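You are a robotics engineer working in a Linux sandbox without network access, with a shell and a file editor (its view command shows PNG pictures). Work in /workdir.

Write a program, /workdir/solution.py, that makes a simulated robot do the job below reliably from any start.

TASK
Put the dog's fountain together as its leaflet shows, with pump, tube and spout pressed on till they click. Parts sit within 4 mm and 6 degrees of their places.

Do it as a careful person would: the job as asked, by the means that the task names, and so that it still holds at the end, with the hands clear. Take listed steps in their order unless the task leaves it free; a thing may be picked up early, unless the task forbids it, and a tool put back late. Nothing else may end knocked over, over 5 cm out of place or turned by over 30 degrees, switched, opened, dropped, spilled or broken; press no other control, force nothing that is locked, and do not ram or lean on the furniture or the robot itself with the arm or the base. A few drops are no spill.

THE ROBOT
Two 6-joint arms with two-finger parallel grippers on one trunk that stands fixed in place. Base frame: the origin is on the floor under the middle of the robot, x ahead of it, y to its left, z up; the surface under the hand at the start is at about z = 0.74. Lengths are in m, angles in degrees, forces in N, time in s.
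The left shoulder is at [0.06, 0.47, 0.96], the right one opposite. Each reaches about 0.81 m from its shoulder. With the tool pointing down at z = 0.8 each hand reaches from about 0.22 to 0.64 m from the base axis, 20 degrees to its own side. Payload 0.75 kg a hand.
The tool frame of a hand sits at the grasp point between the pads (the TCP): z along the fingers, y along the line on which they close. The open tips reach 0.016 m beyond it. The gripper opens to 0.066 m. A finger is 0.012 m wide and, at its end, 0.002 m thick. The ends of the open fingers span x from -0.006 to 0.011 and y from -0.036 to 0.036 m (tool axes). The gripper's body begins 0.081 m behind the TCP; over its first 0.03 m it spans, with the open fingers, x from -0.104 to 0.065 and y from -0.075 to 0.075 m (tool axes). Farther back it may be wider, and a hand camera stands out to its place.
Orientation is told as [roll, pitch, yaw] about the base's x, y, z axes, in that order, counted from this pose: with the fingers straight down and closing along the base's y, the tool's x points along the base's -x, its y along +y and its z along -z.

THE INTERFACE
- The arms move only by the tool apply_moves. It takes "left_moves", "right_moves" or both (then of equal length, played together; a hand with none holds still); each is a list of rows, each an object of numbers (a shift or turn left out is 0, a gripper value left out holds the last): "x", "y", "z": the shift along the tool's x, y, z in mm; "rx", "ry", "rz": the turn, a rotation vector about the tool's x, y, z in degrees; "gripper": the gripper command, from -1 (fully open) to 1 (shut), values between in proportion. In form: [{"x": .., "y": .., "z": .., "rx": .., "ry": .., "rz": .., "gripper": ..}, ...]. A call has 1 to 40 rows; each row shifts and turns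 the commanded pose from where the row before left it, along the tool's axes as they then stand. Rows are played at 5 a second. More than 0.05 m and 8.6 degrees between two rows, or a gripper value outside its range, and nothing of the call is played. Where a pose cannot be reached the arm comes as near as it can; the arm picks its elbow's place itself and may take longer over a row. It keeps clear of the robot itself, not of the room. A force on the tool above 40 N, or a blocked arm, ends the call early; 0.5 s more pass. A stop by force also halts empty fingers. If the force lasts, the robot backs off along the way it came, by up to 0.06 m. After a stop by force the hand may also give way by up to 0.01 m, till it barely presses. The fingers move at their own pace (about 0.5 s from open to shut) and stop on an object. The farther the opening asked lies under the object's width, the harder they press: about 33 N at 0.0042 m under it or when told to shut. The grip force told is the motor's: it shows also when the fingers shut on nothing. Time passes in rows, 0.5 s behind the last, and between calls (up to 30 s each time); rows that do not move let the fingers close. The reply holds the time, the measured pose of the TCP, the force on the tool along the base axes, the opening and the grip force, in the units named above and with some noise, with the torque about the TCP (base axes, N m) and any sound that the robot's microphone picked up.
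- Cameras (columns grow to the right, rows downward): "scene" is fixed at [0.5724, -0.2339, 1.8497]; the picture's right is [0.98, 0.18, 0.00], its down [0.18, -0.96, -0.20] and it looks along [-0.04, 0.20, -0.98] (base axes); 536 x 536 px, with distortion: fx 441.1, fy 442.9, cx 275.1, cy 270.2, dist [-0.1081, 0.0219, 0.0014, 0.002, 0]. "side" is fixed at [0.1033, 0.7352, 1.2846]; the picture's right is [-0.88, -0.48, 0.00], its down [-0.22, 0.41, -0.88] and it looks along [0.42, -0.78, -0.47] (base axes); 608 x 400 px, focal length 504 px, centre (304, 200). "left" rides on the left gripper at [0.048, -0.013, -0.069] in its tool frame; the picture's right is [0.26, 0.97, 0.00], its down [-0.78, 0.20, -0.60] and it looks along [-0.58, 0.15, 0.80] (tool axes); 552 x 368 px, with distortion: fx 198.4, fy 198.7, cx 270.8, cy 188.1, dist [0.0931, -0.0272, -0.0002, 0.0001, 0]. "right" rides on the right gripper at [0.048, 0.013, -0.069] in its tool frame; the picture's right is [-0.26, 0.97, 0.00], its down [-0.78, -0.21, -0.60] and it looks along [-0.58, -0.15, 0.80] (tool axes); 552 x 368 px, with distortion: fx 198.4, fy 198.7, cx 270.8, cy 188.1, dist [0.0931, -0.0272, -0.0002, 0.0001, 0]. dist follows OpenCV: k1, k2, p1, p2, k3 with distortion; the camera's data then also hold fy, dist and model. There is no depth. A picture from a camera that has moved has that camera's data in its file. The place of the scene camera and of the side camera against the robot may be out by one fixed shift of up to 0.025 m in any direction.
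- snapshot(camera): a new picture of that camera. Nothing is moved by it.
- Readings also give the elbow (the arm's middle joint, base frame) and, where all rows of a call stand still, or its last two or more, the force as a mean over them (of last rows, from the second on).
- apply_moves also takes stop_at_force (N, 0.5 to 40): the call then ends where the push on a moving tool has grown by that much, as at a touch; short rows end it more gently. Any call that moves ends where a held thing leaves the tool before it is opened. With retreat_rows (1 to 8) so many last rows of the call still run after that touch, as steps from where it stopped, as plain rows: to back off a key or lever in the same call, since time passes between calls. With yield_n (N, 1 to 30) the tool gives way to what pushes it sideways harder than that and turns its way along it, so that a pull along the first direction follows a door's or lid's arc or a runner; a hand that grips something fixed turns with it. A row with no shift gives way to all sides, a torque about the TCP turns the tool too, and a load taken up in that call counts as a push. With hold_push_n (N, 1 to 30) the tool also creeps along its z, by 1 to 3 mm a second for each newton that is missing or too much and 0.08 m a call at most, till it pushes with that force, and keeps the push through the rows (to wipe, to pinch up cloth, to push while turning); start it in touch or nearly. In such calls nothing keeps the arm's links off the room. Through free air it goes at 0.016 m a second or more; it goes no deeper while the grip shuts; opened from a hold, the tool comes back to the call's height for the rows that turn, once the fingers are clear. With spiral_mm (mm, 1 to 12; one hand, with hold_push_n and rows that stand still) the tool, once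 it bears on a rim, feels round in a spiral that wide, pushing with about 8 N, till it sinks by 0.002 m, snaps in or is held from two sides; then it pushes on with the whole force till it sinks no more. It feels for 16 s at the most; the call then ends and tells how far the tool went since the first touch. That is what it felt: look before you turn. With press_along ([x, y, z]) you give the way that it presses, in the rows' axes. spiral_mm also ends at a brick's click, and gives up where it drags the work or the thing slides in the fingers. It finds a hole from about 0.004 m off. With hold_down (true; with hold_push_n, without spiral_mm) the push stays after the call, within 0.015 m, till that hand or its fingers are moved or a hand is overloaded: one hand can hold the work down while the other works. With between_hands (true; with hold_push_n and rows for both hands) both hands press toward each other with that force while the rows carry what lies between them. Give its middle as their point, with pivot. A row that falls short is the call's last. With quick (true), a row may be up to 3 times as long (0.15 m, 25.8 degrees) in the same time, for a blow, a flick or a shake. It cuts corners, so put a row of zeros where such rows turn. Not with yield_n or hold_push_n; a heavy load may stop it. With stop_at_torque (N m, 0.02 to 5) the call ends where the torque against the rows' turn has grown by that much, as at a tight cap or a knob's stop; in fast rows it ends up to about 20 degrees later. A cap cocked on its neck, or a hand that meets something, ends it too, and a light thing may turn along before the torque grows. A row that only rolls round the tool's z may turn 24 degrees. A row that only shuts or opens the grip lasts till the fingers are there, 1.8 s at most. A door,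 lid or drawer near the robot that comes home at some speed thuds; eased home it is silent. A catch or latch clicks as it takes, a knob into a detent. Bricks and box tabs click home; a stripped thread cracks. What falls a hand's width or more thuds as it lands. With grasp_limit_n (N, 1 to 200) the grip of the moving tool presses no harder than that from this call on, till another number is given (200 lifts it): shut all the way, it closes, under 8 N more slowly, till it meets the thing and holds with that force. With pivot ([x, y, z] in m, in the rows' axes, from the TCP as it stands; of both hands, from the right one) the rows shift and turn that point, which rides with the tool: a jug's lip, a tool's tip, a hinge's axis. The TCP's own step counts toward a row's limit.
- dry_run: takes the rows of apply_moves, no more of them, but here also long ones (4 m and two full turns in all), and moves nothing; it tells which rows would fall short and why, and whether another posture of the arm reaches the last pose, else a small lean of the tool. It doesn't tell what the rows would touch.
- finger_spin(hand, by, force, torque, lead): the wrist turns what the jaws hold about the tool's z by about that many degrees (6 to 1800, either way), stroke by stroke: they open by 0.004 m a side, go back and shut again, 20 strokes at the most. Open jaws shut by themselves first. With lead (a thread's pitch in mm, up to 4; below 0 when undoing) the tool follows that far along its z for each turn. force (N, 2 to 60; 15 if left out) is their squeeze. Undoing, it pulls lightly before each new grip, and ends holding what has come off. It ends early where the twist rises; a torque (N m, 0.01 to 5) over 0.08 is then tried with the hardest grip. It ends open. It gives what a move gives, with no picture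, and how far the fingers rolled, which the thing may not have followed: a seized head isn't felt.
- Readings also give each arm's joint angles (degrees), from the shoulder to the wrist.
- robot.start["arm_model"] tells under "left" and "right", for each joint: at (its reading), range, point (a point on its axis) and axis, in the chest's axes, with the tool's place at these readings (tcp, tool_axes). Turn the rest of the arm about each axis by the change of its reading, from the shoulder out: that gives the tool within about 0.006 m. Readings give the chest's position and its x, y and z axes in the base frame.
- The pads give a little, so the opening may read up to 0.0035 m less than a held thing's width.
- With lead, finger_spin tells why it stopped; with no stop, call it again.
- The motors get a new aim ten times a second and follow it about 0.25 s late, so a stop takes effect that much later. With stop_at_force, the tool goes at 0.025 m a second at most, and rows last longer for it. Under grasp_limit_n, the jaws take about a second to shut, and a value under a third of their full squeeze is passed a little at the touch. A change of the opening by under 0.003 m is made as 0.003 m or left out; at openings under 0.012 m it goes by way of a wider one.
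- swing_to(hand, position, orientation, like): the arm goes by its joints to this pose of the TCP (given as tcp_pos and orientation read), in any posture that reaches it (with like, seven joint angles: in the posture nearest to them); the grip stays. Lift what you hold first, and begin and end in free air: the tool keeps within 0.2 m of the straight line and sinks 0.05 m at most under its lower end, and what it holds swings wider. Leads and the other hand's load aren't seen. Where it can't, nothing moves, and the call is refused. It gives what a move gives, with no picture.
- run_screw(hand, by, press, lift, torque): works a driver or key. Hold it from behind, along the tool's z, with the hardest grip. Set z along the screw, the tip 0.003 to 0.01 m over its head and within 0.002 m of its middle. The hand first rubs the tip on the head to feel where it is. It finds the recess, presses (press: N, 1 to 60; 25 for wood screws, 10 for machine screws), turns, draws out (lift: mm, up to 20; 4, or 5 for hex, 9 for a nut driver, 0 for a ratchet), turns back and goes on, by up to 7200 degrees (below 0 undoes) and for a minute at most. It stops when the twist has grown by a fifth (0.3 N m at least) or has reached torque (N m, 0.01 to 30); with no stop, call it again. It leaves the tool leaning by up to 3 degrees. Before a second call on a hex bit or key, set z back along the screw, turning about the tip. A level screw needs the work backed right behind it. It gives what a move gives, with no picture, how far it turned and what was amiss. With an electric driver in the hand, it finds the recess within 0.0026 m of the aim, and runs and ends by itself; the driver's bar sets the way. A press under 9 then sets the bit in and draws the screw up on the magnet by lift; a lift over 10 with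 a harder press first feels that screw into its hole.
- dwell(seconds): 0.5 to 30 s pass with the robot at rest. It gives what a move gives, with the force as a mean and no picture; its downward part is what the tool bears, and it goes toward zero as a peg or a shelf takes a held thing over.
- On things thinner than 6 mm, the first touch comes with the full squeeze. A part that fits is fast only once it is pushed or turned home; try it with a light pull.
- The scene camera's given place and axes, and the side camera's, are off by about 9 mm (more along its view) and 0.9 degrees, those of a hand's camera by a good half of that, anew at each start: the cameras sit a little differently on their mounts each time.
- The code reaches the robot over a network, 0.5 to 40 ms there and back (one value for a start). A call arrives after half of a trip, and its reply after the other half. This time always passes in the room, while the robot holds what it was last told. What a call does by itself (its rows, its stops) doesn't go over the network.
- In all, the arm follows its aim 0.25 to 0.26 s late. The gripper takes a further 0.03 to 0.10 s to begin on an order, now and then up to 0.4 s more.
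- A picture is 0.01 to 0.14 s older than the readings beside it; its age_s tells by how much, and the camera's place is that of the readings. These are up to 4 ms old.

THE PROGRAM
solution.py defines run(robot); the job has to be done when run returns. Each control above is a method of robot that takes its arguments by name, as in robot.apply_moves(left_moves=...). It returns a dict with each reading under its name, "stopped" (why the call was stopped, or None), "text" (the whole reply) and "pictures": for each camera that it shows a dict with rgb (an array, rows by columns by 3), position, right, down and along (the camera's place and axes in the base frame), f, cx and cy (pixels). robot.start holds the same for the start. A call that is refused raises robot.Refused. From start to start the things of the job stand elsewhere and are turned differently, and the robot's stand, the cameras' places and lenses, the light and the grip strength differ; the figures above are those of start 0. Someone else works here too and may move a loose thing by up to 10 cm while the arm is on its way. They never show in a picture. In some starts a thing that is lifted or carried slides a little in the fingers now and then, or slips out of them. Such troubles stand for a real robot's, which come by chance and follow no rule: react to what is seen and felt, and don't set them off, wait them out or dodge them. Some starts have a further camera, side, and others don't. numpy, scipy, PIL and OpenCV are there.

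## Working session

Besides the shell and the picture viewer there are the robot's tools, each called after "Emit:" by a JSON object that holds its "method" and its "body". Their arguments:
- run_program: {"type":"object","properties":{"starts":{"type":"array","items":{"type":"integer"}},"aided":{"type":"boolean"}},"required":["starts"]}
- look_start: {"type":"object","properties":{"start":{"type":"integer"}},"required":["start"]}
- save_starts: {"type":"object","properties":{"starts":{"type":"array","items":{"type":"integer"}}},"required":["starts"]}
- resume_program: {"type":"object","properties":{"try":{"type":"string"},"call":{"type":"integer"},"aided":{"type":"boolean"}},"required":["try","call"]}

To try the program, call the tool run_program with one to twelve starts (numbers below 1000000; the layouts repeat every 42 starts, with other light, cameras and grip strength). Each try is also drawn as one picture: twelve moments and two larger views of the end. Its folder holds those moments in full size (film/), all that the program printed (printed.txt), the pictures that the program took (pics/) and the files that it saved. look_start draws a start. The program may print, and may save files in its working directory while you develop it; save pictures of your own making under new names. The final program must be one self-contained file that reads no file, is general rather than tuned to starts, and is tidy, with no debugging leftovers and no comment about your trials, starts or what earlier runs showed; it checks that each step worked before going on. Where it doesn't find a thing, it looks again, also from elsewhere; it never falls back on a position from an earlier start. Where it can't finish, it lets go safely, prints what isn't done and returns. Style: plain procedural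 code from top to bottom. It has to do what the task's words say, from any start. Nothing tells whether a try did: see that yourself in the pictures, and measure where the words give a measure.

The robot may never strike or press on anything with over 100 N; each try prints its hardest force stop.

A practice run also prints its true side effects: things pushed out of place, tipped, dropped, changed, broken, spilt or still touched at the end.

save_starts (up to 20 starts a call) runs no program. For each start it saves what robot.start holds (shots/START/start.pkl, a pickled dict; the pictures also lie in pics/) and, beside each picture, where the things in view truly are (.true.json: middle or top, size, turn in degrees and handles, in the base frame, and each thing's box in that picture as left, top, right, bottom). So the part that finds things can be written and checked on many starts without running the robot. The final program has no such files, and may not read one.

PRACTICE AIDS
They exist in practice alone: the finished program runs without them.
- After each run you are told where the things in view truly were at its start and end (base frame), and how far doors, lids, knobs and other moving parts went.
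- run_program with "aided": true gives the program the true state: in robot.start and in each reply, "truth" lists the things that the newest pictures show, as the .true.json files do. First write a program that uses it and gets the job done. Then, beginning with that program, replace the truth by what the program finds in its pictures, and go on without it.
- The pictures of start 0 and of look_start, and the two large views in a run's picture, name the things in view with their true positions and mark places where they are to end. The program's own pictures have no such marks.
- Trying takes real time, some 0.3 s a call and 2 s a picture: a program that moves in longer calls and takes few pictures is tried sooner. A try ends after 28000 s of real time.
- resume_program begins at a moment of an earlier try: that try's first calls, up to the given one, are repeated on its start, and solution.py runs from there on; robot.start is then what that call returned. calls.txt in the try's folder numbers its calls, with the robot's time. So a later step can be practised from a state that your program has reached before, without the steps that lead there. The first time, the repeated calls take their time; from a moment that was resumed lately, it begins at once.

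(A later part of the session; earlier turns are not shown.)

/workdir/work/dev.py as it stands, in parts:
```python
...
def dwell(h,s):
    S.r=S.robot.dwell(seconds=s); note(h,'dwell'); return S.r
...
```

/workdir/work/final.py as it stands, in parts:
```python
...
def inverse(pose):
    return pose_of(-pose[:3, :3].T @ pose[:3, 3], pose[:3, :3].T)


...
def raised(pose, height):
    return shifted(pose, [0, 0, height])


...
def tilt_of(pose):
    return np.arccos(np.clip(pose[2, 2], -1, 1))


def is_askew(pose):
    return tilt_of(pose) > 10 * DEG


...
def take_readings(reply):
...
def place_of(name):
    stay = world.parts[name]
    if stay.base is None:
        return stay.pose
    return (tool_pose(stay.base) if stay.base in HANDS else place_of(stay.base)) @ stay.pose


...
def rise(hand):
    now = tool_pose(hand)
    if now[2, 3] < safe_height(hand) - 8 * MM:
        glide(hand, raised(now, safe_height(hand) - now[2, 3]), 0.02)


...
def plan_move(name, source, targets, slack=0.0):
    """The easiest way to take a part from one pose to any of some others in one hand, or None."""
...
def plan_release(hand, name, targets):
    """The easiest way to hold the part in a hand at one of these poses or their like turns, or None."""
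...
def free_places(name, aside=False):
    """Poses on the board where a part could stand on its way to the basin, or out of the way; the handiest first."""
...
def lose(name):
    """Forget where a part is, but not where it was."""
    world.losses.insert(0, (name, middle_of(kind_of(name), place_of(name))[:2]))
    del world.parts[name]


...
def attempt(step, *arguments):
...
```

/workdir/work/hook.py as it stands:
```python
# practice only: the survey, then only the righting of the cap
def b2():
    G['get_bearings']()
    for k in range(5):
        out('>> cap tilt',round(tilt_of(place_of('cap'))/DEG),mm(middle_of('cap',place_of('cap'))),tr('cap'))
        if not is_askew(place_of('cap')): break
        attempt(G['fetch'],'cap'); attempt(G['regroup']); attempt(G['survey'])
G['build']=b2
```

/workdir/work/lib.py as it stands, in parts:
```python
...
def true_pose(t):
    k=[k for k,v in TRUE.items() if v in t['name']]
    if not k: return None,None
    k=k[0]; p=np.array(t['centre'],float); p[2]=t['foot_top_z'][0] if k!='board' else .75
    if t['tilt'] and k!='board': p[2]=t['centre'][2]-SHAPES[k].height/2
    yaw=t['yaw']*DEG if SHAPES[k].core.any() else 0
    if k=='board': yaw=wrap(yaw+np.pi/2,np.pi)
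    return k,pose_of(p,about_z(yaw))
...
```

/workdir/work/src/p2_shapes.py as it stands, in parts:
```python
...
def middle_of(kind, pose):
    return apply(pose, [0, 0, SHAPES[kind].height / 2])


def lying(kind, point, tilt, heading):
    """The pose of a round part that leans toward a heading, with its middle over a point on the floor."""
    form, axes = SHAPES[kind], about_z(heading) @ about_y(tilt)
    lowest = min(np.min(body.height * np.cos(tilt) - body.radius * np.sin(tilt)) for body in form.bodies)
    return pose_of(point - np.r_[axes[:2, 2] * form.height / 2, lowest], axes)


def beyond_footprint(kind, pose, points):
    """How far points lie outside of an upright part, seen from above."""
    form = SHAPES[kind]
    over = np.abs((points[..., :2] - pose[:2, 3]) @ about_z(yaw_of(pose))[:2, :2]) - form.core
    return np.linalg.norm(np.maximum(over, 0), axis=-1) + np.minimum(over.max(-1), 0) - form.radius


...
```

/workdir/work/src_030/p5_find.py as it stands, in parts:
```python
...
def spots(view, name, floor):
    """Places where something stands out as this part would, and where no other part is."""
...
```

Emit:
{"method": "run_program", "body": {"starts": [32,74,116,158,200,242,284,326], "aided": true}}

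```text
start 32: the program ran to its end; ended at 262 s after 93 calls; force stops 0; side effects: none; picture: runs/071_start32/film.png
truly, at the start (base frame, m): fountain basin middle [0.628, -0.116, 0.787], turned 79.0 degrees; foam ring middle [0.356, -0.227, 0.761], turned -85.0 degrees; filter tray middle [0.593, 0.222, 0.762], turned -131.0 degrees; carbon filter middle [0.409, 0.218, 0.757], turned -178.0 degrees; carbon filter middle [0.381, 0.073, 0.757], turned -150.0 degrees; drinking plate middle [0.563, -0.425, 0.762], turned -55.0 degrees; water pump middle [0.453, 0.018, 0.77], turned -89.0 degrees; riser tube middle [0.413, -0.207, 0.788], turned -90.0 degrees; spout cap middle [0.329, -0.364, 0.758], turned 153.0 degrees; beige work board middle [0.513, -0.123, 0.749], turned -90.0 degrees
truly, at the end (base frame, m): fountain basin middle [0.628, -0.116, 0.787], turned 79.0 degrees; foam ring middle [0.356, -0.227, 0.761], turned -85.0 degrees; filter tray middle [0.593, 0.222, 0.762], turned -131.0 degrees; carbon filter middle [0.409, 0.218, 0.757], turned -178.0 degrees; carbon filter middle [0.381, 0.073, 0.757], turned -150.0 degrees; drinking plate middle [0.563, -0.425, 0.762], turned -55.0 degrees; water pump middle [0.453, 0.018, 0.77], turned -89.0 degrees; riser tube middle [0.413, -0.207, 0.788], turned -90.0 degrees; spout cap middle [0.428, -0.501, 0.763], turned 116.0 degrees; folded blue shorts middle [0.462, 0.645, 0.764], turned -89.0 degrees; folded grey shorts middle [0.454, 0.642, 0.748], turned -91.0 degrees

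start 74: the program ran to its end; ended at 308 s after 105 calls; force stops 0; side effects: none; picture: runs/071_start74/film.png
truly, at the start (base frame, m): fountain basin middle [0.628, -0.116, 0.787], turned 79.0 degrees; foam ring middle [0.356, -0.227, 0.761], turned -85.0 degrees; filter tray middle [0.593, 0.222, 0.762], turned -131.0 degrees; carbon filter middle [0.409, 0.218, 0.757], turned -178.0 degrees; carbon filter middle [0.381, 0.073, 0.757], turned -150.0 degrees; drinking plate middle [0.563, -0.425, 0.762], turned -55.0 degrees; water pump middle [0.453, 0.018, 0.77], turned -89.0 degrees; riser tube middle [0.413, -0.207, 0.788], turned -90.0 degrees; spout cap middle [0.329, -0.364, 0.758], turned 153.0 degrees; beige work board middle [0.513, -0.123, 0.749], turned -90.0 degrees
truly, at the end (base frame, m): fountain basin middle [0.628, -0.116, 0.787], turned 79.0 degrees; foam ring middle [0.356, -0.227, 0.761], turned -85.0 degrees; filter tray middle [0.593, 0.222, 0.762], turned -131.0 degrees; carbon filter middle [0.409, 0.218, 0.757], turned -178.0 degrees; carbon filter middle [0.381, 0.073, 0.757], turned -150.0 degrees; drinking plate middle [0.563, -0.425, 0.762], turned -55.0 degrees; water pump middle [0.453, 0.018, 0.77], turned -89.0 degrees; riser tube middle [0.413, -0.207, 0.788], turned -90.0 degrees; spout cap middle [0.396, -0.516, 0.763], turned 126.0 degrees; folded blue shorts middle [0.462, 0.645, 0.764], turned -89.0 degrees; folded grey shorts middle [0.454, 0.642, 0.748], turned -91.0 degrees

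start 116: the program ran to its end; ended at 189 s after 99 calls; force stops 0; side effects: none; picture: runs/071_start116/film.png
truly, at the start (base frame, m): fountain basin middle [0.628, -0.116, 0.787], turned 79.0 degrees; foam ring middle [0.356, -0.227, 0.761], turned -85.0 degrees; filter tray middle [0.593, 0.222, 0.762], turned -131.0 degrees; carbon filter middle [0.409, 0.218, 0.757], turned -178.0 degrees; carbon filter middle [0.381, 0.073, 0.757], turned -150.0 degrees; drinking plate middle [0.563, -0.425, 0.762], turned -55.0 degrees; water pump middle [0.453, 0.018, 0.77], turned -89.0 degrees; riser tube middle [0.413, -0.207, 0.788], turned -90.0 degrees; spout cap middle [0.329, -0.364, 0.758], turned 153.0 degrees; beige work board middle [0.513, -0.123, 0.749], turned -90.0 degrees
truly, at the end (base frame, m): fountain basin middle [0.628, -0.116, 0.787], turned 79.0 degrees; foam ring middle [0.356, -0.227, 0.761], turned -85.0 degrees; filter tray middle [0.593, 0.222, 0.762], turned -131.0 degrees; carbon filter middle [0.409, 0.218, 0.757], turned -178.0 degrees; carbon filter middle [0.381, 0.073, 0.757], turned -150.0 degrees; drinking plate middle [0.563, -0.425, 0.762], turned -55.0 degrees; water pump middle [0.453, 0.018, 0.77], turned -89.0 degrees; riser tube middle [0.413, -0.207, 0.788], turned -90.0 degrees; spout cap middle [0.444, -0.518, 0.763], turned 129.0 degrees; folded blue shorts middle [0.462, 0.645, 0.764], turned -89.0 degrees; folded grey shorts middle [0.454, 0.642, 0.748], turned -91.0 degrees

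start 158: the program ran to its end; ended at 307 s after 102 calls; force stops 0; side effects: none; picture: runs/071_start158/film.png
truly, at the start (base frame, m): fountain basin middle [0.628, -0.115, 0.787], turned 79.0 degrees; foam ring middle [0.356, -0.226, 0.761], turned -85.0 degrees; filter tray middle [0.593, 0.222, 0.762], turned -131.0 degrees; carbon filter middle [0.409, 0.218, 0.757], turned -178.0 degrees; carbon filter middle [0.381, 0.073, 0.757], turned -150.0 degrees; drinking plate middle [0.563, -0.425, 0.762], turned -55.0 degrees; water pump middle [0.453, 0.018, 0.77], turned -89.0 degrees; riser tube middle [0.413, -0.207, 0.788], turned -90.0 degrees; spout cap middle [0.329, -0.364, 0.758], turned 153.0 degrees; beige work board middle [0.513, -0.123, 0.749], turned -90.0 degrees
truly, at the end (base frame, m): fountain basin middle [0.628, -0.115, 0.787], turned 79.0 degrees; foam ring middle [0.356, -0.226, 0.761], turned -85.0 degrees; filter tray middle [0.593, 0.222, 0.762], turned -131.0 degrees; carbon filter middle [0.409, 0.218, 0.757], turned -178.0 degrees; carbon filter middle [0.381, 0.073, 0.757], turned -150.0 degrees; drinking plate middle [0.563, -0.425, 0.762], turned -55.0 degrees; water pump middle [0.453, 0.018, 0.77], turned -89.0 degrees; riser tube middle [0.413, -0.207, 0.788], turned -90.0 degrees; spout cap middle [0.395, -0.503, 0.763], turned 115.0 degrees; folded blue shorts middle [0.462, 0.645, 0.764], turned -89.0 degrees; folded grey shorts middle [0.454, 0.642, 0.748], turned -91.0 degrees

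start 200: the program ran to its end; ended at 303 s after 103 calls; force stops 0; side effects: none; picture: runs/071_start200/film.png
truly, at the start (base frame, m): fountain basin middle [0.628, -0.116, 0.787], turned 79.0 degrees; foam ring middle [0.356, -0.227, 0.761], turned -85.0 degrees; filter tray middle [0.593, 0.222, 0.762], turned -131.0 degrees; carbon filter middle [0.409, 0.218, 0.757], turned -178.0 degrees; carbon filter middle [0.381, 0.073, 0.757], turned -150.0 degrees; drinking plate middle [0.563, -0.425, 0.762], turned -55.0 degrees; water pump middle [0.453, 0.018, 0.77], turned -89.0 degrees; riser tube middle [0.413, -0.207, 0.788], turned -90.0 degrees; spout cap middle [0.329, -0.364, 0.758], turned 153.0 degrees; beige work board middle [0.513, -0.123, 0.749], turned -90.0 degrees
truly, at the end (base frame, m): fountain basin middle [0.628, -0.116, 0.787], turned 79.0 degrees; foam ring middle [0.356, -0.227, 0.761], turned -85.0 degrees; filter tray middle [0.593, 0.222, 0.762], turned -131.0 degrees; carbon filter middle [0.409, 0.218, 0.757], turned -178.0 degrees; carbon filter middle [0.381, 0.073, 0.757], turned -150.0 degrees; drinking plate middle [0.563, -0.425, 0.762], turned -55.0 degrees; water pump middle [0.453, 0.018, 0.77], turned -89.0 degrees; riser tube middle [0.413, -0.207, 0.788], turned -90.0 degrees; spout cap middle [0.429, -0.502, 0.763], turned 117.0 degrees; folded blue shorts middle [0.462, 0.645, 0.764], turned -89.0 degrees; folded grey shorts middle [0.454, 0.642, 0.748], turned -91.0 degrees

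start 242: the program ran to its end; ended at 186 s after 97 calls; force stops 0; side effects: none; picture: runs/071_start242/film.png
truly, at the start (base frame, m): fountain basin middle [0.628, -0.116, 0.787], turned 79.0 degrees; foam ring middle [0.356, -0.227, 0.761], turned -85.0 degrees; filter tray middle [0.593, 0.222, 0.762], turned -131.0 degrees; carbon filter middle [0.409, 0.218, 0.757], turned -178.0 degrees; carbon filter middle [0.381, 0.073, 0.757], turned -150.0 degrees; drinking plate middle [0.563, -0.425, 0.762], turned -55.0 degrees; water pump middle [0.453, 0.018, 0.77], turned -89.0 degrees; riser tube middle [0.413, -0.207, 0.788], turned -90.0 degrees; spout cap middle [0.329, -0.364, 0.758], turned 153.0 degrees; beige work board middle [0.513, -0.123, 0.749], turned -90.0 degrees
truly, at the end (base frame, m): fountain basin middle [0.628, -0.116, 0.787], turned 79.0 degrees; foam ring middle [0.356, -0.227, 0.761], turned -85.0 degrees; filter tray middle [0.593, 0.222, 0.762], turned -131.0 degrees; carbon filter middle [0.409, 0.218, 0.757], turned -178.0 degrees; carbon filter middle [0.381, 0.073, 0.757], turned -150.0 degrees; drinking plate middle [0.563, -0.425, 0.762], turned -55.0 degrees; water pump middle [0.453, 0.018, 0.77], turned -89.0 degrees; riser tube middle [0.413, -0.207, 0.788], turned -90.0 degrees; spout cap middle [0.393, -0.503, 0.763], turned 116.0 degrees; folded blue shorts middle [0.462, 0.645, 0.764], turned -89.0 degrees; folded grey shorts middle [0.454, 0.642, 0.748], turned -91.0 degrees

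start 284: the program ran to its end; ended at 219 s after 102 calls; force stops 0; side effects: none; picture: runs/071_start284/film.png
truly, at the start (base frame, m): fountain basin middle [0.628, -0.115, 0.787], turned 79.0 degrees; foam ring middle [0.356, -0.226, 0.761], turned -85.0 degrees; filter tray middle [0.593, 0.222, 0.762], turned -131.0 degrees; carbon filter middle [0.409, 0.218, 0.757], turned -178.0 degrees; carbon filter middle [0.381, 0.073, 0.757], turned -150.0 degrees; drinking plate middle [0.563, -0.425, 0.762], turned -55.0 degrees; water pump middle [0.453, 0.018, 0.77], turned -89.0 degrees; riser tube middle [0.413, -0.207, 0.788], turned -90.0 degrees; spout cap middle [0.329, -0.364, 0.758], turned 153.0 degrees; beige work board middle [0.513, -0.123, 0.749], turned -90.0 degrees
truly, at the end (base frame, m): fountain basin middle [0.628, -0.115, 0.787], turned 79.0 degrees; foam ring middle [0.356, -0.226, 0.761], turned -85.0 degrees; filter tray middle [0.593, 0.222, 0.762], turned -131.0 degrees; carbon filter middle [0.409, 0.218, 0.757], turned -178.0 degrees; carbon filter middle [0.381, 0.073, 0.757], turned -150.0 degrees; drinking plate middle [0.563, -0.425, 0.762], turned -55.0 degrees; water pump middle [0.453, 0.018, 0.77], turned -89.0 degrees; riser tube middle [0.413, -0.207, 0.788], turned -90.0 degrees; spout cap middle [0.442, -0.517, 0.763], turned 127.0 degrees; folded blue shorts middle [0.462, 0.645, 0.764], turned -89.0 degrees; folded grey shorts middle [0.454, 0.642, 0.748], turned -91.0 degrees

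start 326: the program ran to its end; ended at 216 s after 98 calls; force stops 0; side effects: none; picture: runs/071_start326/film.png
truly, at the start (base frame, m): fountain basin middle [0.628, -0.115, 0.787], turned 79.0 degrees; foam ring middle [0.356, -0.226, 0.761], turned -85.0 degrees; filter tray middle [0.593, 0.222, 0.762], turned -131.0 degrees; carbon filter middle [0.409, 0.218, 0.757], turned -178.0 degrees; carbon filter middle [0.381, 0.073, 0.757], turned -150.0 degrees; drinking plate middle [0.563, -0.425, 0.762], turned -55.0 degrees; water pump middle [0.453, 0.018, 0.77], turned -89.0 degrees; riser tube middle [0.413, -0.207, 0.788], turned -90.0 degrees; spout cap middle [0.329, -0.364, 0.758], turned 153.0 degrees; beige work board middle [0.513, -0.123, 0.749], turned -90.0 degrees
truly, at the end (base frame, m): fountain basin middle [0.628, -0.115, 0.787], turned 79.0 degrees; foam ring middle [0.356, -0.226, 0.761], turned -85.0 degrees; filter tray middle [0.593, 0.222, 0.762], turned -131.0 degrees; carbon filter middle [0.409, 0.218, 0.757], turned -178.0 degrees; carbon filter middle [0.381, 0.073, 0.757], turned -150.0 degrees; drinking plate middle [0.563, -0.425, 0.762], turned -55.0 degrees; water pump middle [0.453, 0.018, 0.77], turned -89.0 degrees; riser tube middle [0.413, -0.207, 0.788], turned -90.0 degrees; spout cap middle [0.393, -0.514, 0.763], turned 122.0 degrees; folded blue shorts middle [0.462, 0.645, 0.764], turned -89.0 degrees; folded grey shorts middle [0.454, 0.642, 0.748], turned -91.0 degrees
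```

```bash
cd /workdir/work; for s in 32 74 116 158 200 242 284 326; do echo == $s; grep -E "cap|>>|!!|sweep" ../runs/071_start$s/log.txt | cut -c1-150; done
```

```text
== 32
   6 find cap scene NONE
  34 find cap scene NONE
  34 sweep cap
  37   find cap right NONE
  40   find cap right NONE
  43   find cap right NONE
  46   find cap right 0.72 [ 338.4 -365.9  750.5] t55 T[ 329. -364.  758.] t53
  49 look #14 r ok  pl ba cap:0.74/49/3[ 0.   0.6 -2.3] ri tr se pu tu fi T[ 329. -364.  758.] t53
  53 >> cap tilt 56 [ 327.8 -367.   758.1]  T[ 329. -364.  758.] t53
  53 pick_up right cap lean -45 at [ 338.7 -365.6  750.6]
  59   look #16 r ok  pl cap:0.78/39/1[ 0.1 -0.2 -0.7] ri T[ 329. -364.  758.] t53
  62   look #17 r ok  cap:0.80/40/0[ 0.1 -0.2 -0.3] pl ri T[ 329. -364.  758.] t53
  73   look #18 r ok  cap:0.84/34/1[ 0.7 -0.1 -0.8] pl ri tu | in[-4.1 -0.1 18.8] t55.5 T[ 337. -363.  882.] t54
  73 set_down right cap [ 426. -504.  750.]
  77   look #19 r ok  pl cap:0.84/32/0[-0.2 -0.  -0.3] | in[-4.1 -0.1 18.6] t0.3 T[ 428. -500.  794.] t1
  87   look #20 r ok  pl cap:0.87/44/0[0.  0.  0.3] T[ 428. -501.  763.] t0
  93 >> cap tilt 0 [ 426.4 -504.1  763.4]  T[ 428. -501.  763.] t0
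== 74
  34 find cap scene 0.59 [ 689.1 -227.1  739.4] t0
  37 switch cap 0.57->0.57
  37 look #10 r MISSING  ba cap:0.57/14/11[18.3 26.5  8.8]
  40 find cap scene NONE
  40 sweep cap
  43   find cap right NONE
  46   find cap right NONE
  49   find cap right NONE
  52   find cap right NONE
  55   find cap right 0.83 [ 338.9 -366.5  750.4] t55 T[ 329. -364.  758.] t53
  58 look #17 r ok  pl cap:0.77/51/3[ 0.1  0.5 -2.8] ri tr se pu tu fi T[ 329. -364.  758.] t53
  62 >> cap tilt 55 [ 328.1 -368.7  758.8]  T[ 329. -364.  758.] t53
  62 pick_up right cap lean -45 at [ 339.  -366.8  751.2]
  68   look #19 r ok  pl cap:0.86/43/2[ 0.4 -0.6 -1. ] ri ba T[ 329. -364.  758.] t53
  71   look #20 r ok  cap:0.86/43/1[ 0.  -0.3 -0.4] pl ri ba T[ 329. -364.  758.] t53
  85   look #21 r ok  cap:0.88/33/0[ 0.4  0.1 -0.4] pl ri tu | in[-0.3  0.1 19.9] t56.0 T[ 335. -361.  883.] t54
  85 set_down right cap [ 394. -520.  750.]
  89   look #22 r ok  cap:0.86/33/0[-0.3  0.1 -0.6] | in[-0.3  0.1 19.8] t0.7 T[ 395. -515.  795.] t2
  99   look #23 r ok  pl cap:0.89/39/0[-0.1  0.  -0.7] T[ 396. -516.  763.] t0
 105 >> cap tilt 0 [ 395.  -520.6  763.3]  T[ 396. -516.  763.] t0
== 116
  34 find cap scene 0.62 [ 688.7 -195.9  740.1] t0
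  40 find cap scene 0.48 [ 325.8 -366.   739.1] t0 T[ 329. -364.  758.] t53
  43 look #12 r MISSING  pl ba cap:0.67/34/3[7.1 0.9 0.7] ri T[ 329. -364.  758.] t53
  46 look #13 r MISSING  pl cap:0.50/25/6[7.4 1.6 6. ] ba ri tr se pu tu T[ 329. -364.  758.] t53
  46 find cap scene NONE
  46 sweep cap
  49   find cap right 0.84 [ 339.1 -364.1  750.3] t54 T[ 329. -364.  758.] t53
  52 look #15 r ok  pl ba cap:0.75/50/3[-0.   0.5 -2.6] ri tr se pu tu fi T[ 329. -364.  758.] t53
  56 >> cap tilt 55 [ 328.4 -365.7  758.6]  T[ 329. -364.  758.] t53
  56 pick_up right cap lean -45 at [ 339.3 -364.4  751. ]
  62   look #17 r ok  pl cap:0.80/40/1[ 0.2 -0.2 -0.9] ri T[ 329. -364.  758.] t53
  65   look #18 r ok  cap:0.84/42/0[-0.1 -0.1 -0.3] pl ri T[ 329. -364.  758.] t53
  79   look #19 r ok  cap:0.83/31/1[ 0.7  0.  -0.9] pl ri tu | in[-0.4  0.  14.8] t54.6 T[ 334. -362.  882.] t54
  79 set_down right cap [ 442. -520.  750.]
  83   look #20 r ok  pl cap:0.84/32/0[-0.1 -0.  -0.1] | in[-0.4  0.  14.9] t0.5 T[ 442. -516.  792.] t1
  93   look #21 r ok  pl cap:0.87/43/0[-0.   0.  -0.1] T[ 444. -518.  763.] t0
  99 >> cap tilt 0 [ 442.6 -519.6  763.3]  T[ 444. -518.  763.] t0
== 158
  34 find cap scene NONE
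  37 switch cap 0.62->0.62
  37 look #10 r MISSING  ba cap:0.62/14/4[ 3.5 21.   4.1]
  40 find cap scene NONE
  40 sweep cap
  43   find cap right NONE
  46   find cap right NONE
  49   find cap right NONE
  52   find cap right NONE
  55   find cap right 0.83 [ 340.6 -363.5  750.4] t54 T[ 329. -364.  758.] t53
  58 look #17 r ok  pl cap:0.74/49/3[-0.   0.4 -2.4] ri tr se pu tu fi T[ 329. -364.  758.] t53
  62 >> cap tilt 55 [ 329.8 -365.4  758.8]  T[ 329. -364.  758.] t53
  62 pick_up right cap lean -45 at [ 340.6 -363.6  751.2]
  68   look #19 r ok  pl cap:0.87/43/1[ 0.2 -0.4 -0.7] ri ba T[ 329. -364.  758.] t53
  71   look #20 r ok  cap:0.87/44/1[ 0.2 -0.4 -0.4] pl ri ba T[ 329. -364.  758.] t53
  82   look #21 r ok  cap:0.87/33/0[-0.1  0.1  0.1] pl ri tu | in[-0.1  0.1 19.9] t55.7 T[ 337. -364.  883.] t54
  82 set_down right cap [ 394. -504.  750.]
  86   look #22 r ok  pl cap:0.89/34/0[-0.1  0.1 -0.1] | in[-0.1  0.1 19.6] t0.3 T[ 393. -501.  795.] t1
  96   look #23 r ok  pl cap:0.89/39/0[-0.   0.  -0.6] T[ 395. -503.  763.] t0
 102 >> cap tilt 0 [ 394.6 -504.6  763.3]  T[ 395. -503.  763.] t0
== 200
  34 find cap scene 0.58 [ 689.1 -225.3  739.4] t0
  37 switch cap 0.55->0.55
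  37 look #10 r MISSING  ba cap:0.55/14/9[16.  26.1  7.7]
  40 switch cap 0.52->0.52
  40 look #11 r MISSING  ba cap:0.52/10/7[-20.   10.2   1.6]
  40 find cap scene NONE
  40 sweep cap
  43   find cap right NONE
  46   find cap right NONE
  49   find cap right NONE
  52   find cap right NONE
  55   find cap right 0.81 [ 338.8 -364.   750.4] t55 T[ 329. -364.  758.] t53
  58 look #17 r ok  pl ba cap:0.75/49/3[-0.1  0.2 -2.5] ri tr se pu tu fi T[ 329. -364.  758.] t53
  62 >> cap tilt 56 [ 327.7 -366.7  758.5]  T[ 329. -364.  758.] t53
  62 pick_up right cap lean -45 at [ 338.6 -364.9  751. ]
  68   look #19 r ok  pl cap:0.82/41/3[-0.2 -0.6 -0.5] ri ba T[ 329. -364.  758.] t53
  71   look #20 r ok  cap:0.83/42/1[-0.4 -0.3  0.3] pl ba T[ 329. -364.  758.] t53
  83   look #21 r ok  cap:0.87/34/0[-0.2 -0.   0.3] pl ba ri | in[-3.8  0.  18.6] t55.5 T[ 333. -361.  884.] t54
  83 set_down right cap [ 426. -504.  750.]
  87   look #22 r ok  pl cap:0.87/34/0[-0.2  0.1 -0.2] | in[-3.8  0.  18. ] t0.6 T[ 430. -501.  796.] t2
  97   look #23 r ok  pl cap:0.88/44/0[-0.   0.  -0.3] T[ 429. -502.  763.] t0
 103 >> cap tilt 0 [ 426.  -505.6  763.3]  T[ 429. -502.  763.] t0
== 242
  34 find cap scene 0.72 [ 703.3 -208.4  740.2] t0
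  40 find cap scene 0.47 [ 330.7 -366.   739.5] t0 T[ 329. -364.  758.] t53
  43 look #12 r MISSING  pl ba cap:0.64/32/0[ 1.7  2.  -0. ] ri T[ 329. -364.  758.] t53
  46 look #13 r MISSING  pl cap:0.47/24/4[1.1 3.4 4.3] ba ri tr se pu tu fi T[ 329. -364.  758.] t53
  46 find cap scene NONE
  46 sweep cap
  49   find cap right 0.86 [ 340.5 -363.7  750.3] t54 T[ 329. -364.  758.] t53
  52 look #15 r ok  pl cap:0.77/50/2[ 0.1  0.4 -1.6] ri se pu tu fi T[ 329. -364.  758.] t53
  56 >> cap tilt 55 [ 329.6 -365.2  758.4]  T[ 329. -364.  758.] t53
  56 pick_up right cap lean -45 at [ 340.4 -363.8  750.7]
  62   look #17 r ok  pl cap:0.86/43/1[ 0.2 -0.1 -0.8] ri ba T[ 329. -364.  758.] t53
  65   look #18 r ok  cap:0.88/44/1[ 0.4 -0.3 -0.7] pl ri ba T[ 329. -364.  758.] t53
  77   look #19 r ok  cap:0.88/34/3[ 1.5  0.2 -1.6] pl ri tu | in[ 0.6  0.1 19.2] t56.0 T[ 337. -360.  883.] t54
  77 set_down right cap [ 394. -504.  750.]
  81   look #20 r ok  pl cap:0.86/34/1[-0.6  0.1 -1.6] | in[ 0.6  0.1 19.6] t1.0 T[ 393. -502.  794.] t2
  91   look #21 r ok  pl cap:0.88/44/0[ 0.  -0.  -0.1] T[ 393. -503.  763.] t0
  97 >> cap tilt 0 [ 393.7 -504.7  763.3]  T[ 393. -503.  763.] t0
== 284
  37 look #10 r MISSING  pl ba cap:0.70/35/3[7.8 0.9 0.1] ri T[ 329. -364.  758.] t53
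  40 look #11 r MISSING  pl cap:0.51/25/5[8.6 5.1 3.1] ba ri tr pu tu T[ 329. -364.  758.] t53
  40 find cap scene 0.68 [ 692.8 -204.2  740.3] t0
  46 find cap scene NONE
  46 sweep cap
  49   find cap right NONE
  52   find cap right 0.73 [ 340.2 -364.4  750.4] t54 T[ 329. -364.  758.] t53
  55 look #16 r ok  pl ba cap:0.79/52/2[ 0.1  0.1 -2. ] ri tr se pu tu fi T[ 329. -364.  758.] t53
  59 >> cap tilt 55 [ 329.3 -366.1  758. ]  T[ 329. -364.  758.] t53
  59 pick_up right cap lean -45 at [ 340.2 -364.6  750.4]
  65   look #18 r ok  pl cap:0.87/44/1[ 0.2 -0.2 -0.7] ri T[ 329. -364.  758.] t53
  68   look #19 r ok  cap:0.88/44/0[ 0.4 -0.  -0.5] pl ri T[ 329. -364.  758.] t53
  82   look #20 r ok  cap:0.85/35/1[ 0.7  0.  -0.7] pl ri tu | in[-0.5  0.1 15. ] t55.4 T[ 333. -362.  880.] t54
  82 set_down right cap [ 442. -520.  750.]
  86   look #21 r ok  pl cap:0.87/36/0[-0.3 -0.  -0.7] | in[-0.5  0.  15. ] t0.5 T[ 440. -517.  793.] t1
  96   look #22 r ok  pl cap:0.90/40/0[-0.  -0.  -0.3] T[ 442. -517.  763.] t0
 102 >> cap tilt 0 [ 442.6 -519.9  763.3]  T[ 442. -517.  763.] t0
== 326
  37 look #10 r MISSING  pl ba cap:0.65/32/0[ 0.7  0.9 -1.2] ri T[ 329. -364.  758.] t53
  40 switch cap 0.46->0.46
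  40 look #11 r MISSING  pl cap:0.46/23/2[1.2 2.6 2.7] ba ri tr se pu tu fi T[ 329. -364.  758.] t53
  40 find cap scene 0.58 [ 695.8 -206.1  740.6] t0
  46 find cap scene NONE
  46 sweep cap
  49   find cap right NONE
  52   find cap right 0.73 [ 341.5 -367.9  750.4] t55 T[ 329. -364.  758.] t53
  55 look #16 r ok  pl ba cap:0.78/52/3[ 0.2  0.5 -3. ] ri tr se pu tu fi T[ 329. -364.  758.] t53
  59 >> cap tilt 56 [ 330.3 -369.4  757.9]  T[ 329. -364.  758.] t53
  59 pick_up right cap lean -45 at [ 341.3 -367.7  750.5]
  65   look #18 r ok  pl cap:0.84/42/2[-0.1 -0.5 -0.5] ri ba T[ 329. -364.  758.] t53
  68   look #19 r ok  cap:0.84/42/1[-0.  -0.3 -0.3] pl ba T[ 329. -364.  758.] t53
  78   look #20 r ok  cap:0.87/34/0[ 0.2  0.  -0.2] pl ri | in[-3.8 -0.7 18.5] t55.4 T[ 333. -364.  882.] t54
  78 set_down right cap [ 394. -520.  750.]
  82   look #21 r ok  cap:0.83/32/1[-0.4  0.1 -0.6] | in[-3.9 -0.7 18.2] t0.3 T[ 394. -515.  795.] t1
  92   look #22 r ok  cap:0.87/43/0[-0.1  0.  -0.7] T[ 393. -514.  763.] t0
  98 >> cap tilt 0 [ 394.6 -519.9  763.3]  T[ 393. -514.  763.] t0
```

```bash
cd /workdir/work; cat > hook_capdrop.py <<'E'
# practice only: drop the cap over the board at some tilt, then find and right it
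_rng=np.random.default_rng(int(os.getcwd().split('start')[-1]))
def b2():
    G['get_bearings']()
    for trial in range(2):
        src=place_of('cap'); spots=[s for s in free_places('cap') if beyond_footprint('board',place_of('board'),s[:3,3])<-.045] or free_places('cap')
        tl=_rng.uniform(45,100)
        plan=None
        while not plan and tl>0:
            plan=plan_move('cap',src,[lying('cap',s[:3,3]+[0,0,.02],tl*DEG,h) for s in spots[:3] for h in HEADINGS[::3]]); tl-=15*(not plan)
        if not plan or not attempt(G['pick_up'],plan.hand,'cap',plan.grasp): attempt(G['regroup']); attempt(G['survey']); continue
        h=plan.hand; p=plan_release(h,'cap',[plan.target]) or plan
        attempt(G['travel'],h,raised(p.target@inverse(W.parts['cap'].pose),_rng.uniform(.02,.08)))
        G['set_jaws'](h,OPEN); take_readings(W.robot.dwell(seconds=3)); lose('cap'); rise(h)
        out('>> DROP',round(tl),[(mm(t['centre']).tolist(),t['tilt']) for t in S.truth if true_pose(t)[0]=='cap'])
        for k in range(6):
            if not attempt(G['survey']): return
            out('>> cap tilt',round(tilt_of(place_of('cap'))/DEG),mm(middle_of('cap',place_of('cap'))),tr('cap'))
            if not is_askew(place_of('cap')): break
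            attempt(G['fetch'],'cap'); attempt(G['regroup'])
G['build']=b2
E
cp hook_capdrop.py hook.py
```

```text
(no output)
```

Emit:
{"method": "run_program", "body": {"starts": [85,89,93,98,105,110,135,172], "aided": true}}

```text
start 85: the program ran to its end; ended at 358 s after 177 calls; force stops 0; side effects: none; picture: runs/072_start85/film.png
truly, at the start (base frame, m): fountain basin middle [0.551, 0.023, 0.787], turned -94.0 degrees; foam ring middle [0.535, -0.19, 0.761], turned 159.0 degrees; filter tray middle [0.555, 0.233, 0.762], turned -13.0 degrees; carbon filter middle [0.394, 0.32, 0.757], turned -143.0 degrees; carbon filter middle [0.393, 0.208, 0.757], turned 16.0 degrees; drinking plate middle [0.579, -0.374, 0.762], turned -62.0 degrees; water pump middle [0.376, 0.106, 0.77], turned -132.0 degrees; riser tube middle [0.38, -0.108, 0.788], turned -91.0 degrees; spout cap middle [0.358, -0.295, 0.763], turned 141.0 degrees; beige work board middle [0.481, -0.024, 0.749], turned -91.0 degrees
truly, at the end (base frame, m): fountain basin middle [0.551, 0.023, 0.787], turned -94.0 degrees; foam ring middle [0.535, -0.19, 0.761], turned 159.0 degrees; filter tray middle [0.555, 0.233, 0.762], turned -13.0 degrees; carbon filter middle [0.394, 0.32, 0.757], turned -143.0 degrees; carbon filter middle [0.393, 0.208, 0.757], turned 16.0 degrees; drinking plate middle [0.579, -0.374, 0.762], turned -62.0 degrees; water pump middle [0.376, 0.106, 0.77], turned -132.0 degrees; riser tube middle [0.38, -0.108, 0.788], turned -91.0 degrees; spout cap middle [0.384, -0.017, 0.763], turned 33.0 degrees; beige work board middle [0.481, -0.024, 0.749], turned -91.0 degrees; folded blue shorts middle [0.462, 0.745, 0.764],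 turned -89.0 degrees; folded grey shorts middle [0.454, 0.742, 0.748], turned -91.0 degrees

start 89: the program ran to its end; ended at 534 s after 228 calls; force stops 0; side effects: none; picture: runs/072_start89/film.png
truly, at the start (base frame, m): fountain basin middle [0.533, 0.062, 0.787], turned 10.0 degrees; foam ring middle [0.365, -0.211, 0.761], turned 69.0 degrees; filter tray middle [0.549, 0.272, 0.762], turned -155.0 degrees; carbon filter middle [0.348, 0.305, 0.757], turned -112.0 degrees; carbon filter middle [0.34, 0.163, 0.757], turned -122.0 degrees; drinking plate middle [0.547, -0.248, 0.762], turned 177.0 degrees; water pump middle [0.329, 0.401, 0.77], turned -76.0 degrees; riser tube middle [0.331, -0.092, 0.788], turned -89.0 degrees; spout cap middle [0.521, -0.105, 0.763], turned 155.0 degrees; beige work board middle [0.43, -0.005, 0.749], turned -89.0 degrees
truly, at the end (base frame, m): fountain basin middle [0.533, 0.062, 0.787], turned 10.0 degrees; foam ring middle [0.365, -0.211, 0.761], turned 69.0 degrees; filter tray middle [0.549, 0.272, 0.762], turned -155.0 degrees; carbon filter middle [0.348, 0.305, 0.757], turned -112.0 degrees; carbon filter middle [0.34, 0.163, 0.757], turned -122.0 degrees; drinking plate middle [0.547, -0.248, 0.762], turned 177.0 degrees; water pump middle [0.329, 0.401, 0.77], turned -76.0 degrees; riser tube middle [0.331, -0.092, 0.788], turned -89.0 degrees; spout cap middle [0.295, 0.016, 0.763], turned 87.0 degrees; beige work board middle [0.43, -0.005, 0.749], turned -89.0 degrees; folded blue shorts middle [0.412, 0.745, 0.764], turned -89.0 degrees; folded grey shorts middle [0.404, 0.742, 0.748], turned -91.0 degrees
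Trouble: the left arm fell short of its goal.
Trouble: the fingers do not get down round the cap.
Trouble: the right arm fell short of its goal.
Trouble: the right arm fell short of its goal.
Trouble: the right arm fell short of its goal.
Trouble: the right arm fell short of its goal.
Trouble: the right arm fell short of its goal.

start 93: the program ran to its end; ended at 246 s after 143 calls; force stops 0; side effects: none; picture: runs/072_start93/film.png
truly, at the start (base frame, m): fountain basin middle [0.586, -0.07, 0.787], turned -146.0 degrees; foam ring middle [0.363, -0.106, 0.761], turned 3.0 degrees; filter tray middle [0.576, 0.202, 0.762], turned 151.0 degrees; carbon filter middle [0.367, 0.301, 0.757], turned -40.0 degrees; carbon filter middle [0.375, 0.092, 0.757], turned 176.0 degrees; drinking plate middle [0.537, -0.286, 0.762], turned -178.0 degrees; water pump middle [0.385, 0.024, 0.77], turned -70.0 degrees; riser tube middle [0.369, -0.162, 0.788], turned -89.0 degrees; spout cap middle [0.346, -0.214, 0.763], turned 76.0 degrees; beige work board middle [0.468, -0.076, 0.749], turned -89.0 degrees
truly, at the end (base frame, m): fountain basin middle [0.586, -0.07, 0.787], turned -146.0 degrees; foam ring middle [0.363, -0.106, 0.761], turned 3.0 degrees; filter tray middle [0.576, 0.202, 0.762], turned 151.0 degrees; carbon filter middle [0.367, 0.301, 0.757], turned -40.0 degrees; carbon filter middle [0.375, 0.092, 0.757], turned 176.0 degrees; drinking plate middle [0.537, -0.286, 0.762], turned -178.0 degrees; water pump middle [0.385, 0.024, 0.77], turned -70.0 degrees; riser tube middle [0.369, -0.162, 0.788], turned -89.0 degrees; spout cap middle [0.431, -0.455, 0.763], turned 71.0 degrees; folded blue shorts middle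 [0.462, 0.645, 0.764], turned -89.0 degrees; folded grey shorts middle [0.454, 0.642, 0.748], turned -91.0 degrees; beige work board middle [0.468, -0.076, 0.749], turned -89.0 degrees

start 98: the program ran to its end; ended at 491 s after 256 calls; force stops 0; side effects: none; picture: runs/072_start98/film.png
truly, at the start (base frame, m): fountain basin middle [0.521, -0.113, 0.787], turned -114.0 degrees; foam ring middle [0.319, -0.08, 0.761], turned 51.0 degrees; filter tray middle [0.525, 0.146, 0.762], turned 17.0 degrees; carbon filter middle [0.332, 0.185, 0.757], turned -20.0 degrees; carbon filter middle [0.304, 0.065, 0.757], turned -75.0 degrees; drinking plate middle [0.495, -0.4, 0.762], turned 137.0 degrees; water pump middle [0.314, -0.007, 0.77], turned -90.0 degrees; riser tube middle [0.315, -0.182, 0.788], turned -90.0 degrees; spout cap middle [0.266, -0.368, 0.763], turned -4.0 degrees; beige work board middle [0.414, -0.097, 0.749], turned -90.0 degrees
truly, at the end (base frame, m): fountain basin middle [0.521, -0.113, 0.787], turned -114.0 degrees; foam ring middle [0.319, -0.08, 0.761], turned 51.0 degrees; filter tray middle [0.525, 0.146, 0.762], turned 17.0 degrees; carbon filter middle [0.332, 0.185, 0.757], turned -20.0 degrees; carbon filter middle [0.304, 0.065, 0.757], turned -75.0 degrees; drinking plate middle [0.495, -0.4, 0.762], turned 137.0 degrees; water pump middle [0.314, -0.007, 0.77], turned -90.0 degrees; riser tube middle [0.315, -0.182, 0.788], turned -90.0 degrees; spout cap middle [0.346, -0.28, 0.763], turned -57.0 degrees; folded blue shorts middle [0.412, 0.595, 0.764], turned -89.0 degrees; folded grey shorts middle [0.404, 0.592, 0.748], turned -91.0 degrees

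start 105: the program ran to its end; ended at 468 s after 241 calls; force stops 0; side effects: none; picture: runs/072_start105/film.png
truly, at the start (base frame, m): fountain basin middle [0.59, -0.081, 0.787], turned -69.0 degrees; foam ring middle [0.341, -0.078, 0.761], turned -137.0 degrees; filter tray middle [0.56, 0.305, 0.762], turned -99.0 degrees; carbon filter middle [0.597, 0.153, 0.757], turned -84.0 degrees; carbon filter middle [0.504, 0.11, 0.757], turned -67.0 degrees; drinking plate middle [0.577, -0.383, 0.762], turned -25.0 degrees; water pump middle [0.422, 0.046, 0.77], turned 122.0 degrees; riser tube middle [0.388, -0.147, 0.788], turned -93.0 degrees; spout cap middle [0.338, -0.254, 0.763], turned -174.0 degrees; beige work board middle [0.493, -0.067, 0.749], turned -93.0 degrees
truly, at the end (base frame, m): fountain basin middle [0.59, -0.081, 0.787], turned -69.0 degrees; foam ring middle [0.341, -0.078, 0.761], turned -137.0 degrees; filter tray middle [0.56, 0.305, 0.762], turned -99.0 degrees; carbon filter middle [0.597, 0.153, 0.757], turned -84.0 degrees; carbon filter middle [0.504, 0.11, 0.757], turned -67.0 degrees; drinking plate middle [0.577, -0.383, 0.762], turned -25.0 degrees; water pump middle [0.422, 0.046, 0.77], turned 122.0 degrees; riser tube middle [0.388, -0.147, 0.788], turned -93.0 degrees; spout cap middle [0.462, -0.289, 0.763], turned 134.0 degrees; folded blue shorts middle [0.462, 0.645, 0.764], turned -89.0 degrees; folded grey shorts middle [0.454, 0.642, 0.748], turned -91.0 degrees; beige work board middle [0.493, -0.067, 0.749], turned -93.0 degrees
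Trouble: the cap is not where it was.

start 110: the program ran to its end; ended at 735 s after 368 calls; force stops 0; side effects: none; picture: runs/072_start110/film.png
truly, at the start (base frame, m): fountain basin middle [0.547, -0.051, 0.787], turned 1.0 degrees; foam ring middle [0.391, 0.027, 0.761], turned 75.0 degrees; filter tray middle [0.567, 0.271, 0.762], turned -27.0 degrees; carbon filter middle [0.385, 0.318, 0.757], turned -68.0 degrees; carbon filter middle [0.494, 0.125, 0.757], turned -95.0 degrees; drinking plate middle [0.588, -0.293, 0.762], turned -43.0 degrees; water pump middle [0.411, 0.111, 0.77], turned -34.0 degrees; riser tube middle [0.382, -0.117, 0.788], turned -90.0 degrees; spout cap middle [0.346, -0.182, 0.763], turned -59.0 degrees; beige work board middle [0.483, -0.033, 0.749], turned -90.0 degrees
truly, at the end (base frame, m): fountain basin middle [0.547, -0.051, 0.787], turned 1.0 degrees; foam ring middle [0.391, 0.027, 0.761], turned 75.0 degrees; filter tray middle [0.567, 0.271, 0.762], turned -27.0 degrees; carbon filter middle [0.385, 0.318, 0.757], turned -68.0 degrees; carbon filter middle [0.494, 0.125, 0.757], turned -95.0 degrees; drinking plate middle [0.588, -0.293, 0.762], turned -43.0 degrees; water pump middle [0.411, 0.111, 0.77], turned -34.0 degrees; riser tube middle [0.383, -0.117, 0.788], turned -90.0 degrees; spout cap middle [0.418, -0.415, 0.763], turned 72.0 degrees; folded blue shorts middle [0.462, 0.695, 0.764], turned -89.0 degrees; folded grey shorts middle [0.454, 0.692, 0.748], turned -91.0 degrees

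start 135: the program ran to its end; ended at 247 s after 134 calls; force stops 0; side effects: none; picture: runs/072_start135/film.png
truly, at the start (base frame, m): fountain basin middle [0.586, -0.07, 0.787], turned -146.0 degrees; foam ring middle [0.363, -0.106, 0.761], turned 3.0 degrees; filter tray middle [0.576, 0.202, 0.762], turned 151.0 degrees; carbon filter middle [0.367, 0.301, 0.757], turned -40.0 degrees; carbon filter middle [0.375, 0.092, 0.757], turned 176.0 degrees; drinking plate middle [0.537, -0.286, 0.762], turned -178.0 degrees; water pump middle [0.385, 0.024, 0.77], turned -70.0 degrees; riser tube middle [0.369, -0.162, 0.788], turned -89.0 degrees; spout cap middle [0.346, -0.214, 0.763], turned 76.0 degrees; beige work board middle [0.468, -0.076, 0.749], turned -89.0 degrees
truly, at the end (base frame, m): fountain basin middle [0.586, -0.07, 0.787], turned -146.0 degrees; foam ring middle [0.363, -0.106, 0.761], turned 3.0 degrees; filter tray middle [0.576, 0.202, 0.762], turned 151.0 degrees; carbon filter middle [0.367, 0.301, 0.757], turned -40.0 degrees; carbon filter middle [0.375, 0.092, 0.757], turned 176.0 degrees; drinking plate middle [0.537, -0.286, 0.762], turned -178.0 degrees; water pump middle [0.385, 0.024, 0.77], turned -70.0 degrees; riser tube middle [0.369, -0.162, 0.788], turned -89.0 degrees; spout cap middle [0.485, -0.455, 0.763], turned 156.0 degrees; folded blue shorts middle [0.462, 0.645, 0.764], turned -89.0 degrees; folded grey shorts middle [0.454, 0.642, 0.748], turned -91.0 degrees

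start 172: the program ran to its end; ended at 287 s after 150 calls; force stops 0; side effects: none; picture: runs/072_start172/film.png
truly, at the start (base frame, m): fountain basin middle [0.558, -0.011, 0.787], turned 78.0 degrees; foam ring middle [0.342, -0.011, 0.761], turned -55.0 degrees; filter tray middle [0.596, 0.277, 0.762], turned 163.0 degrees; carbon filter middle [0.443, 0.321, 0.757], turned 97.0 degrees; carbon filter middle [0.379, 0.129, 0.757], turned -6.0 degrees; drinking plate middle [0.558, -0.301, 0.762], turned -117.0 degrees; water pump middle [0.464, 0.151, 0.77], turned -68.0 degrees; riser tube middle [0.37, -0.095, 0.788], turned -93.0 degrees; spout cap middle [0.314, -0.196, 0.763], turned 55.0 degrees; beige work board middle [0.474, -0.015, 0.749], turned -93.0 degrees
truly, at the end (base frame, m): fountain basin middle [0.558, -0.011, 0.787], turned 78.0 degrees; foam ring middle [0.342, -0.011, 0.761], turned -55.0 degrees; filter tray middle [0.596, 0.277, 0.762], turned 163.0 degrees; carbon filter middle [0.443, 0.321, 0.757], turned 97.0 degrees; carbon filter middle [0.379, 0.129, 0.757], turned -6.0 degrees; drinking plate middle [0.558, -0.301, 0.762], turned -117.0 degrees; water pump middle [0.464, 0.151, 0.77], turned -68.0 degrees; riser tube middle [0.37, -0.095, 0.788], turned -93.0 degrees; spout cap middle [0.375, -0.221, 0.763], turned 79.0 degrees; folded blue shorts middle [0.462, 0.745, 0.764], turned -89.0 degrees; folded grey shorts middle [0.454, 0.742, 0.748], turned -91.0 degrees
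```

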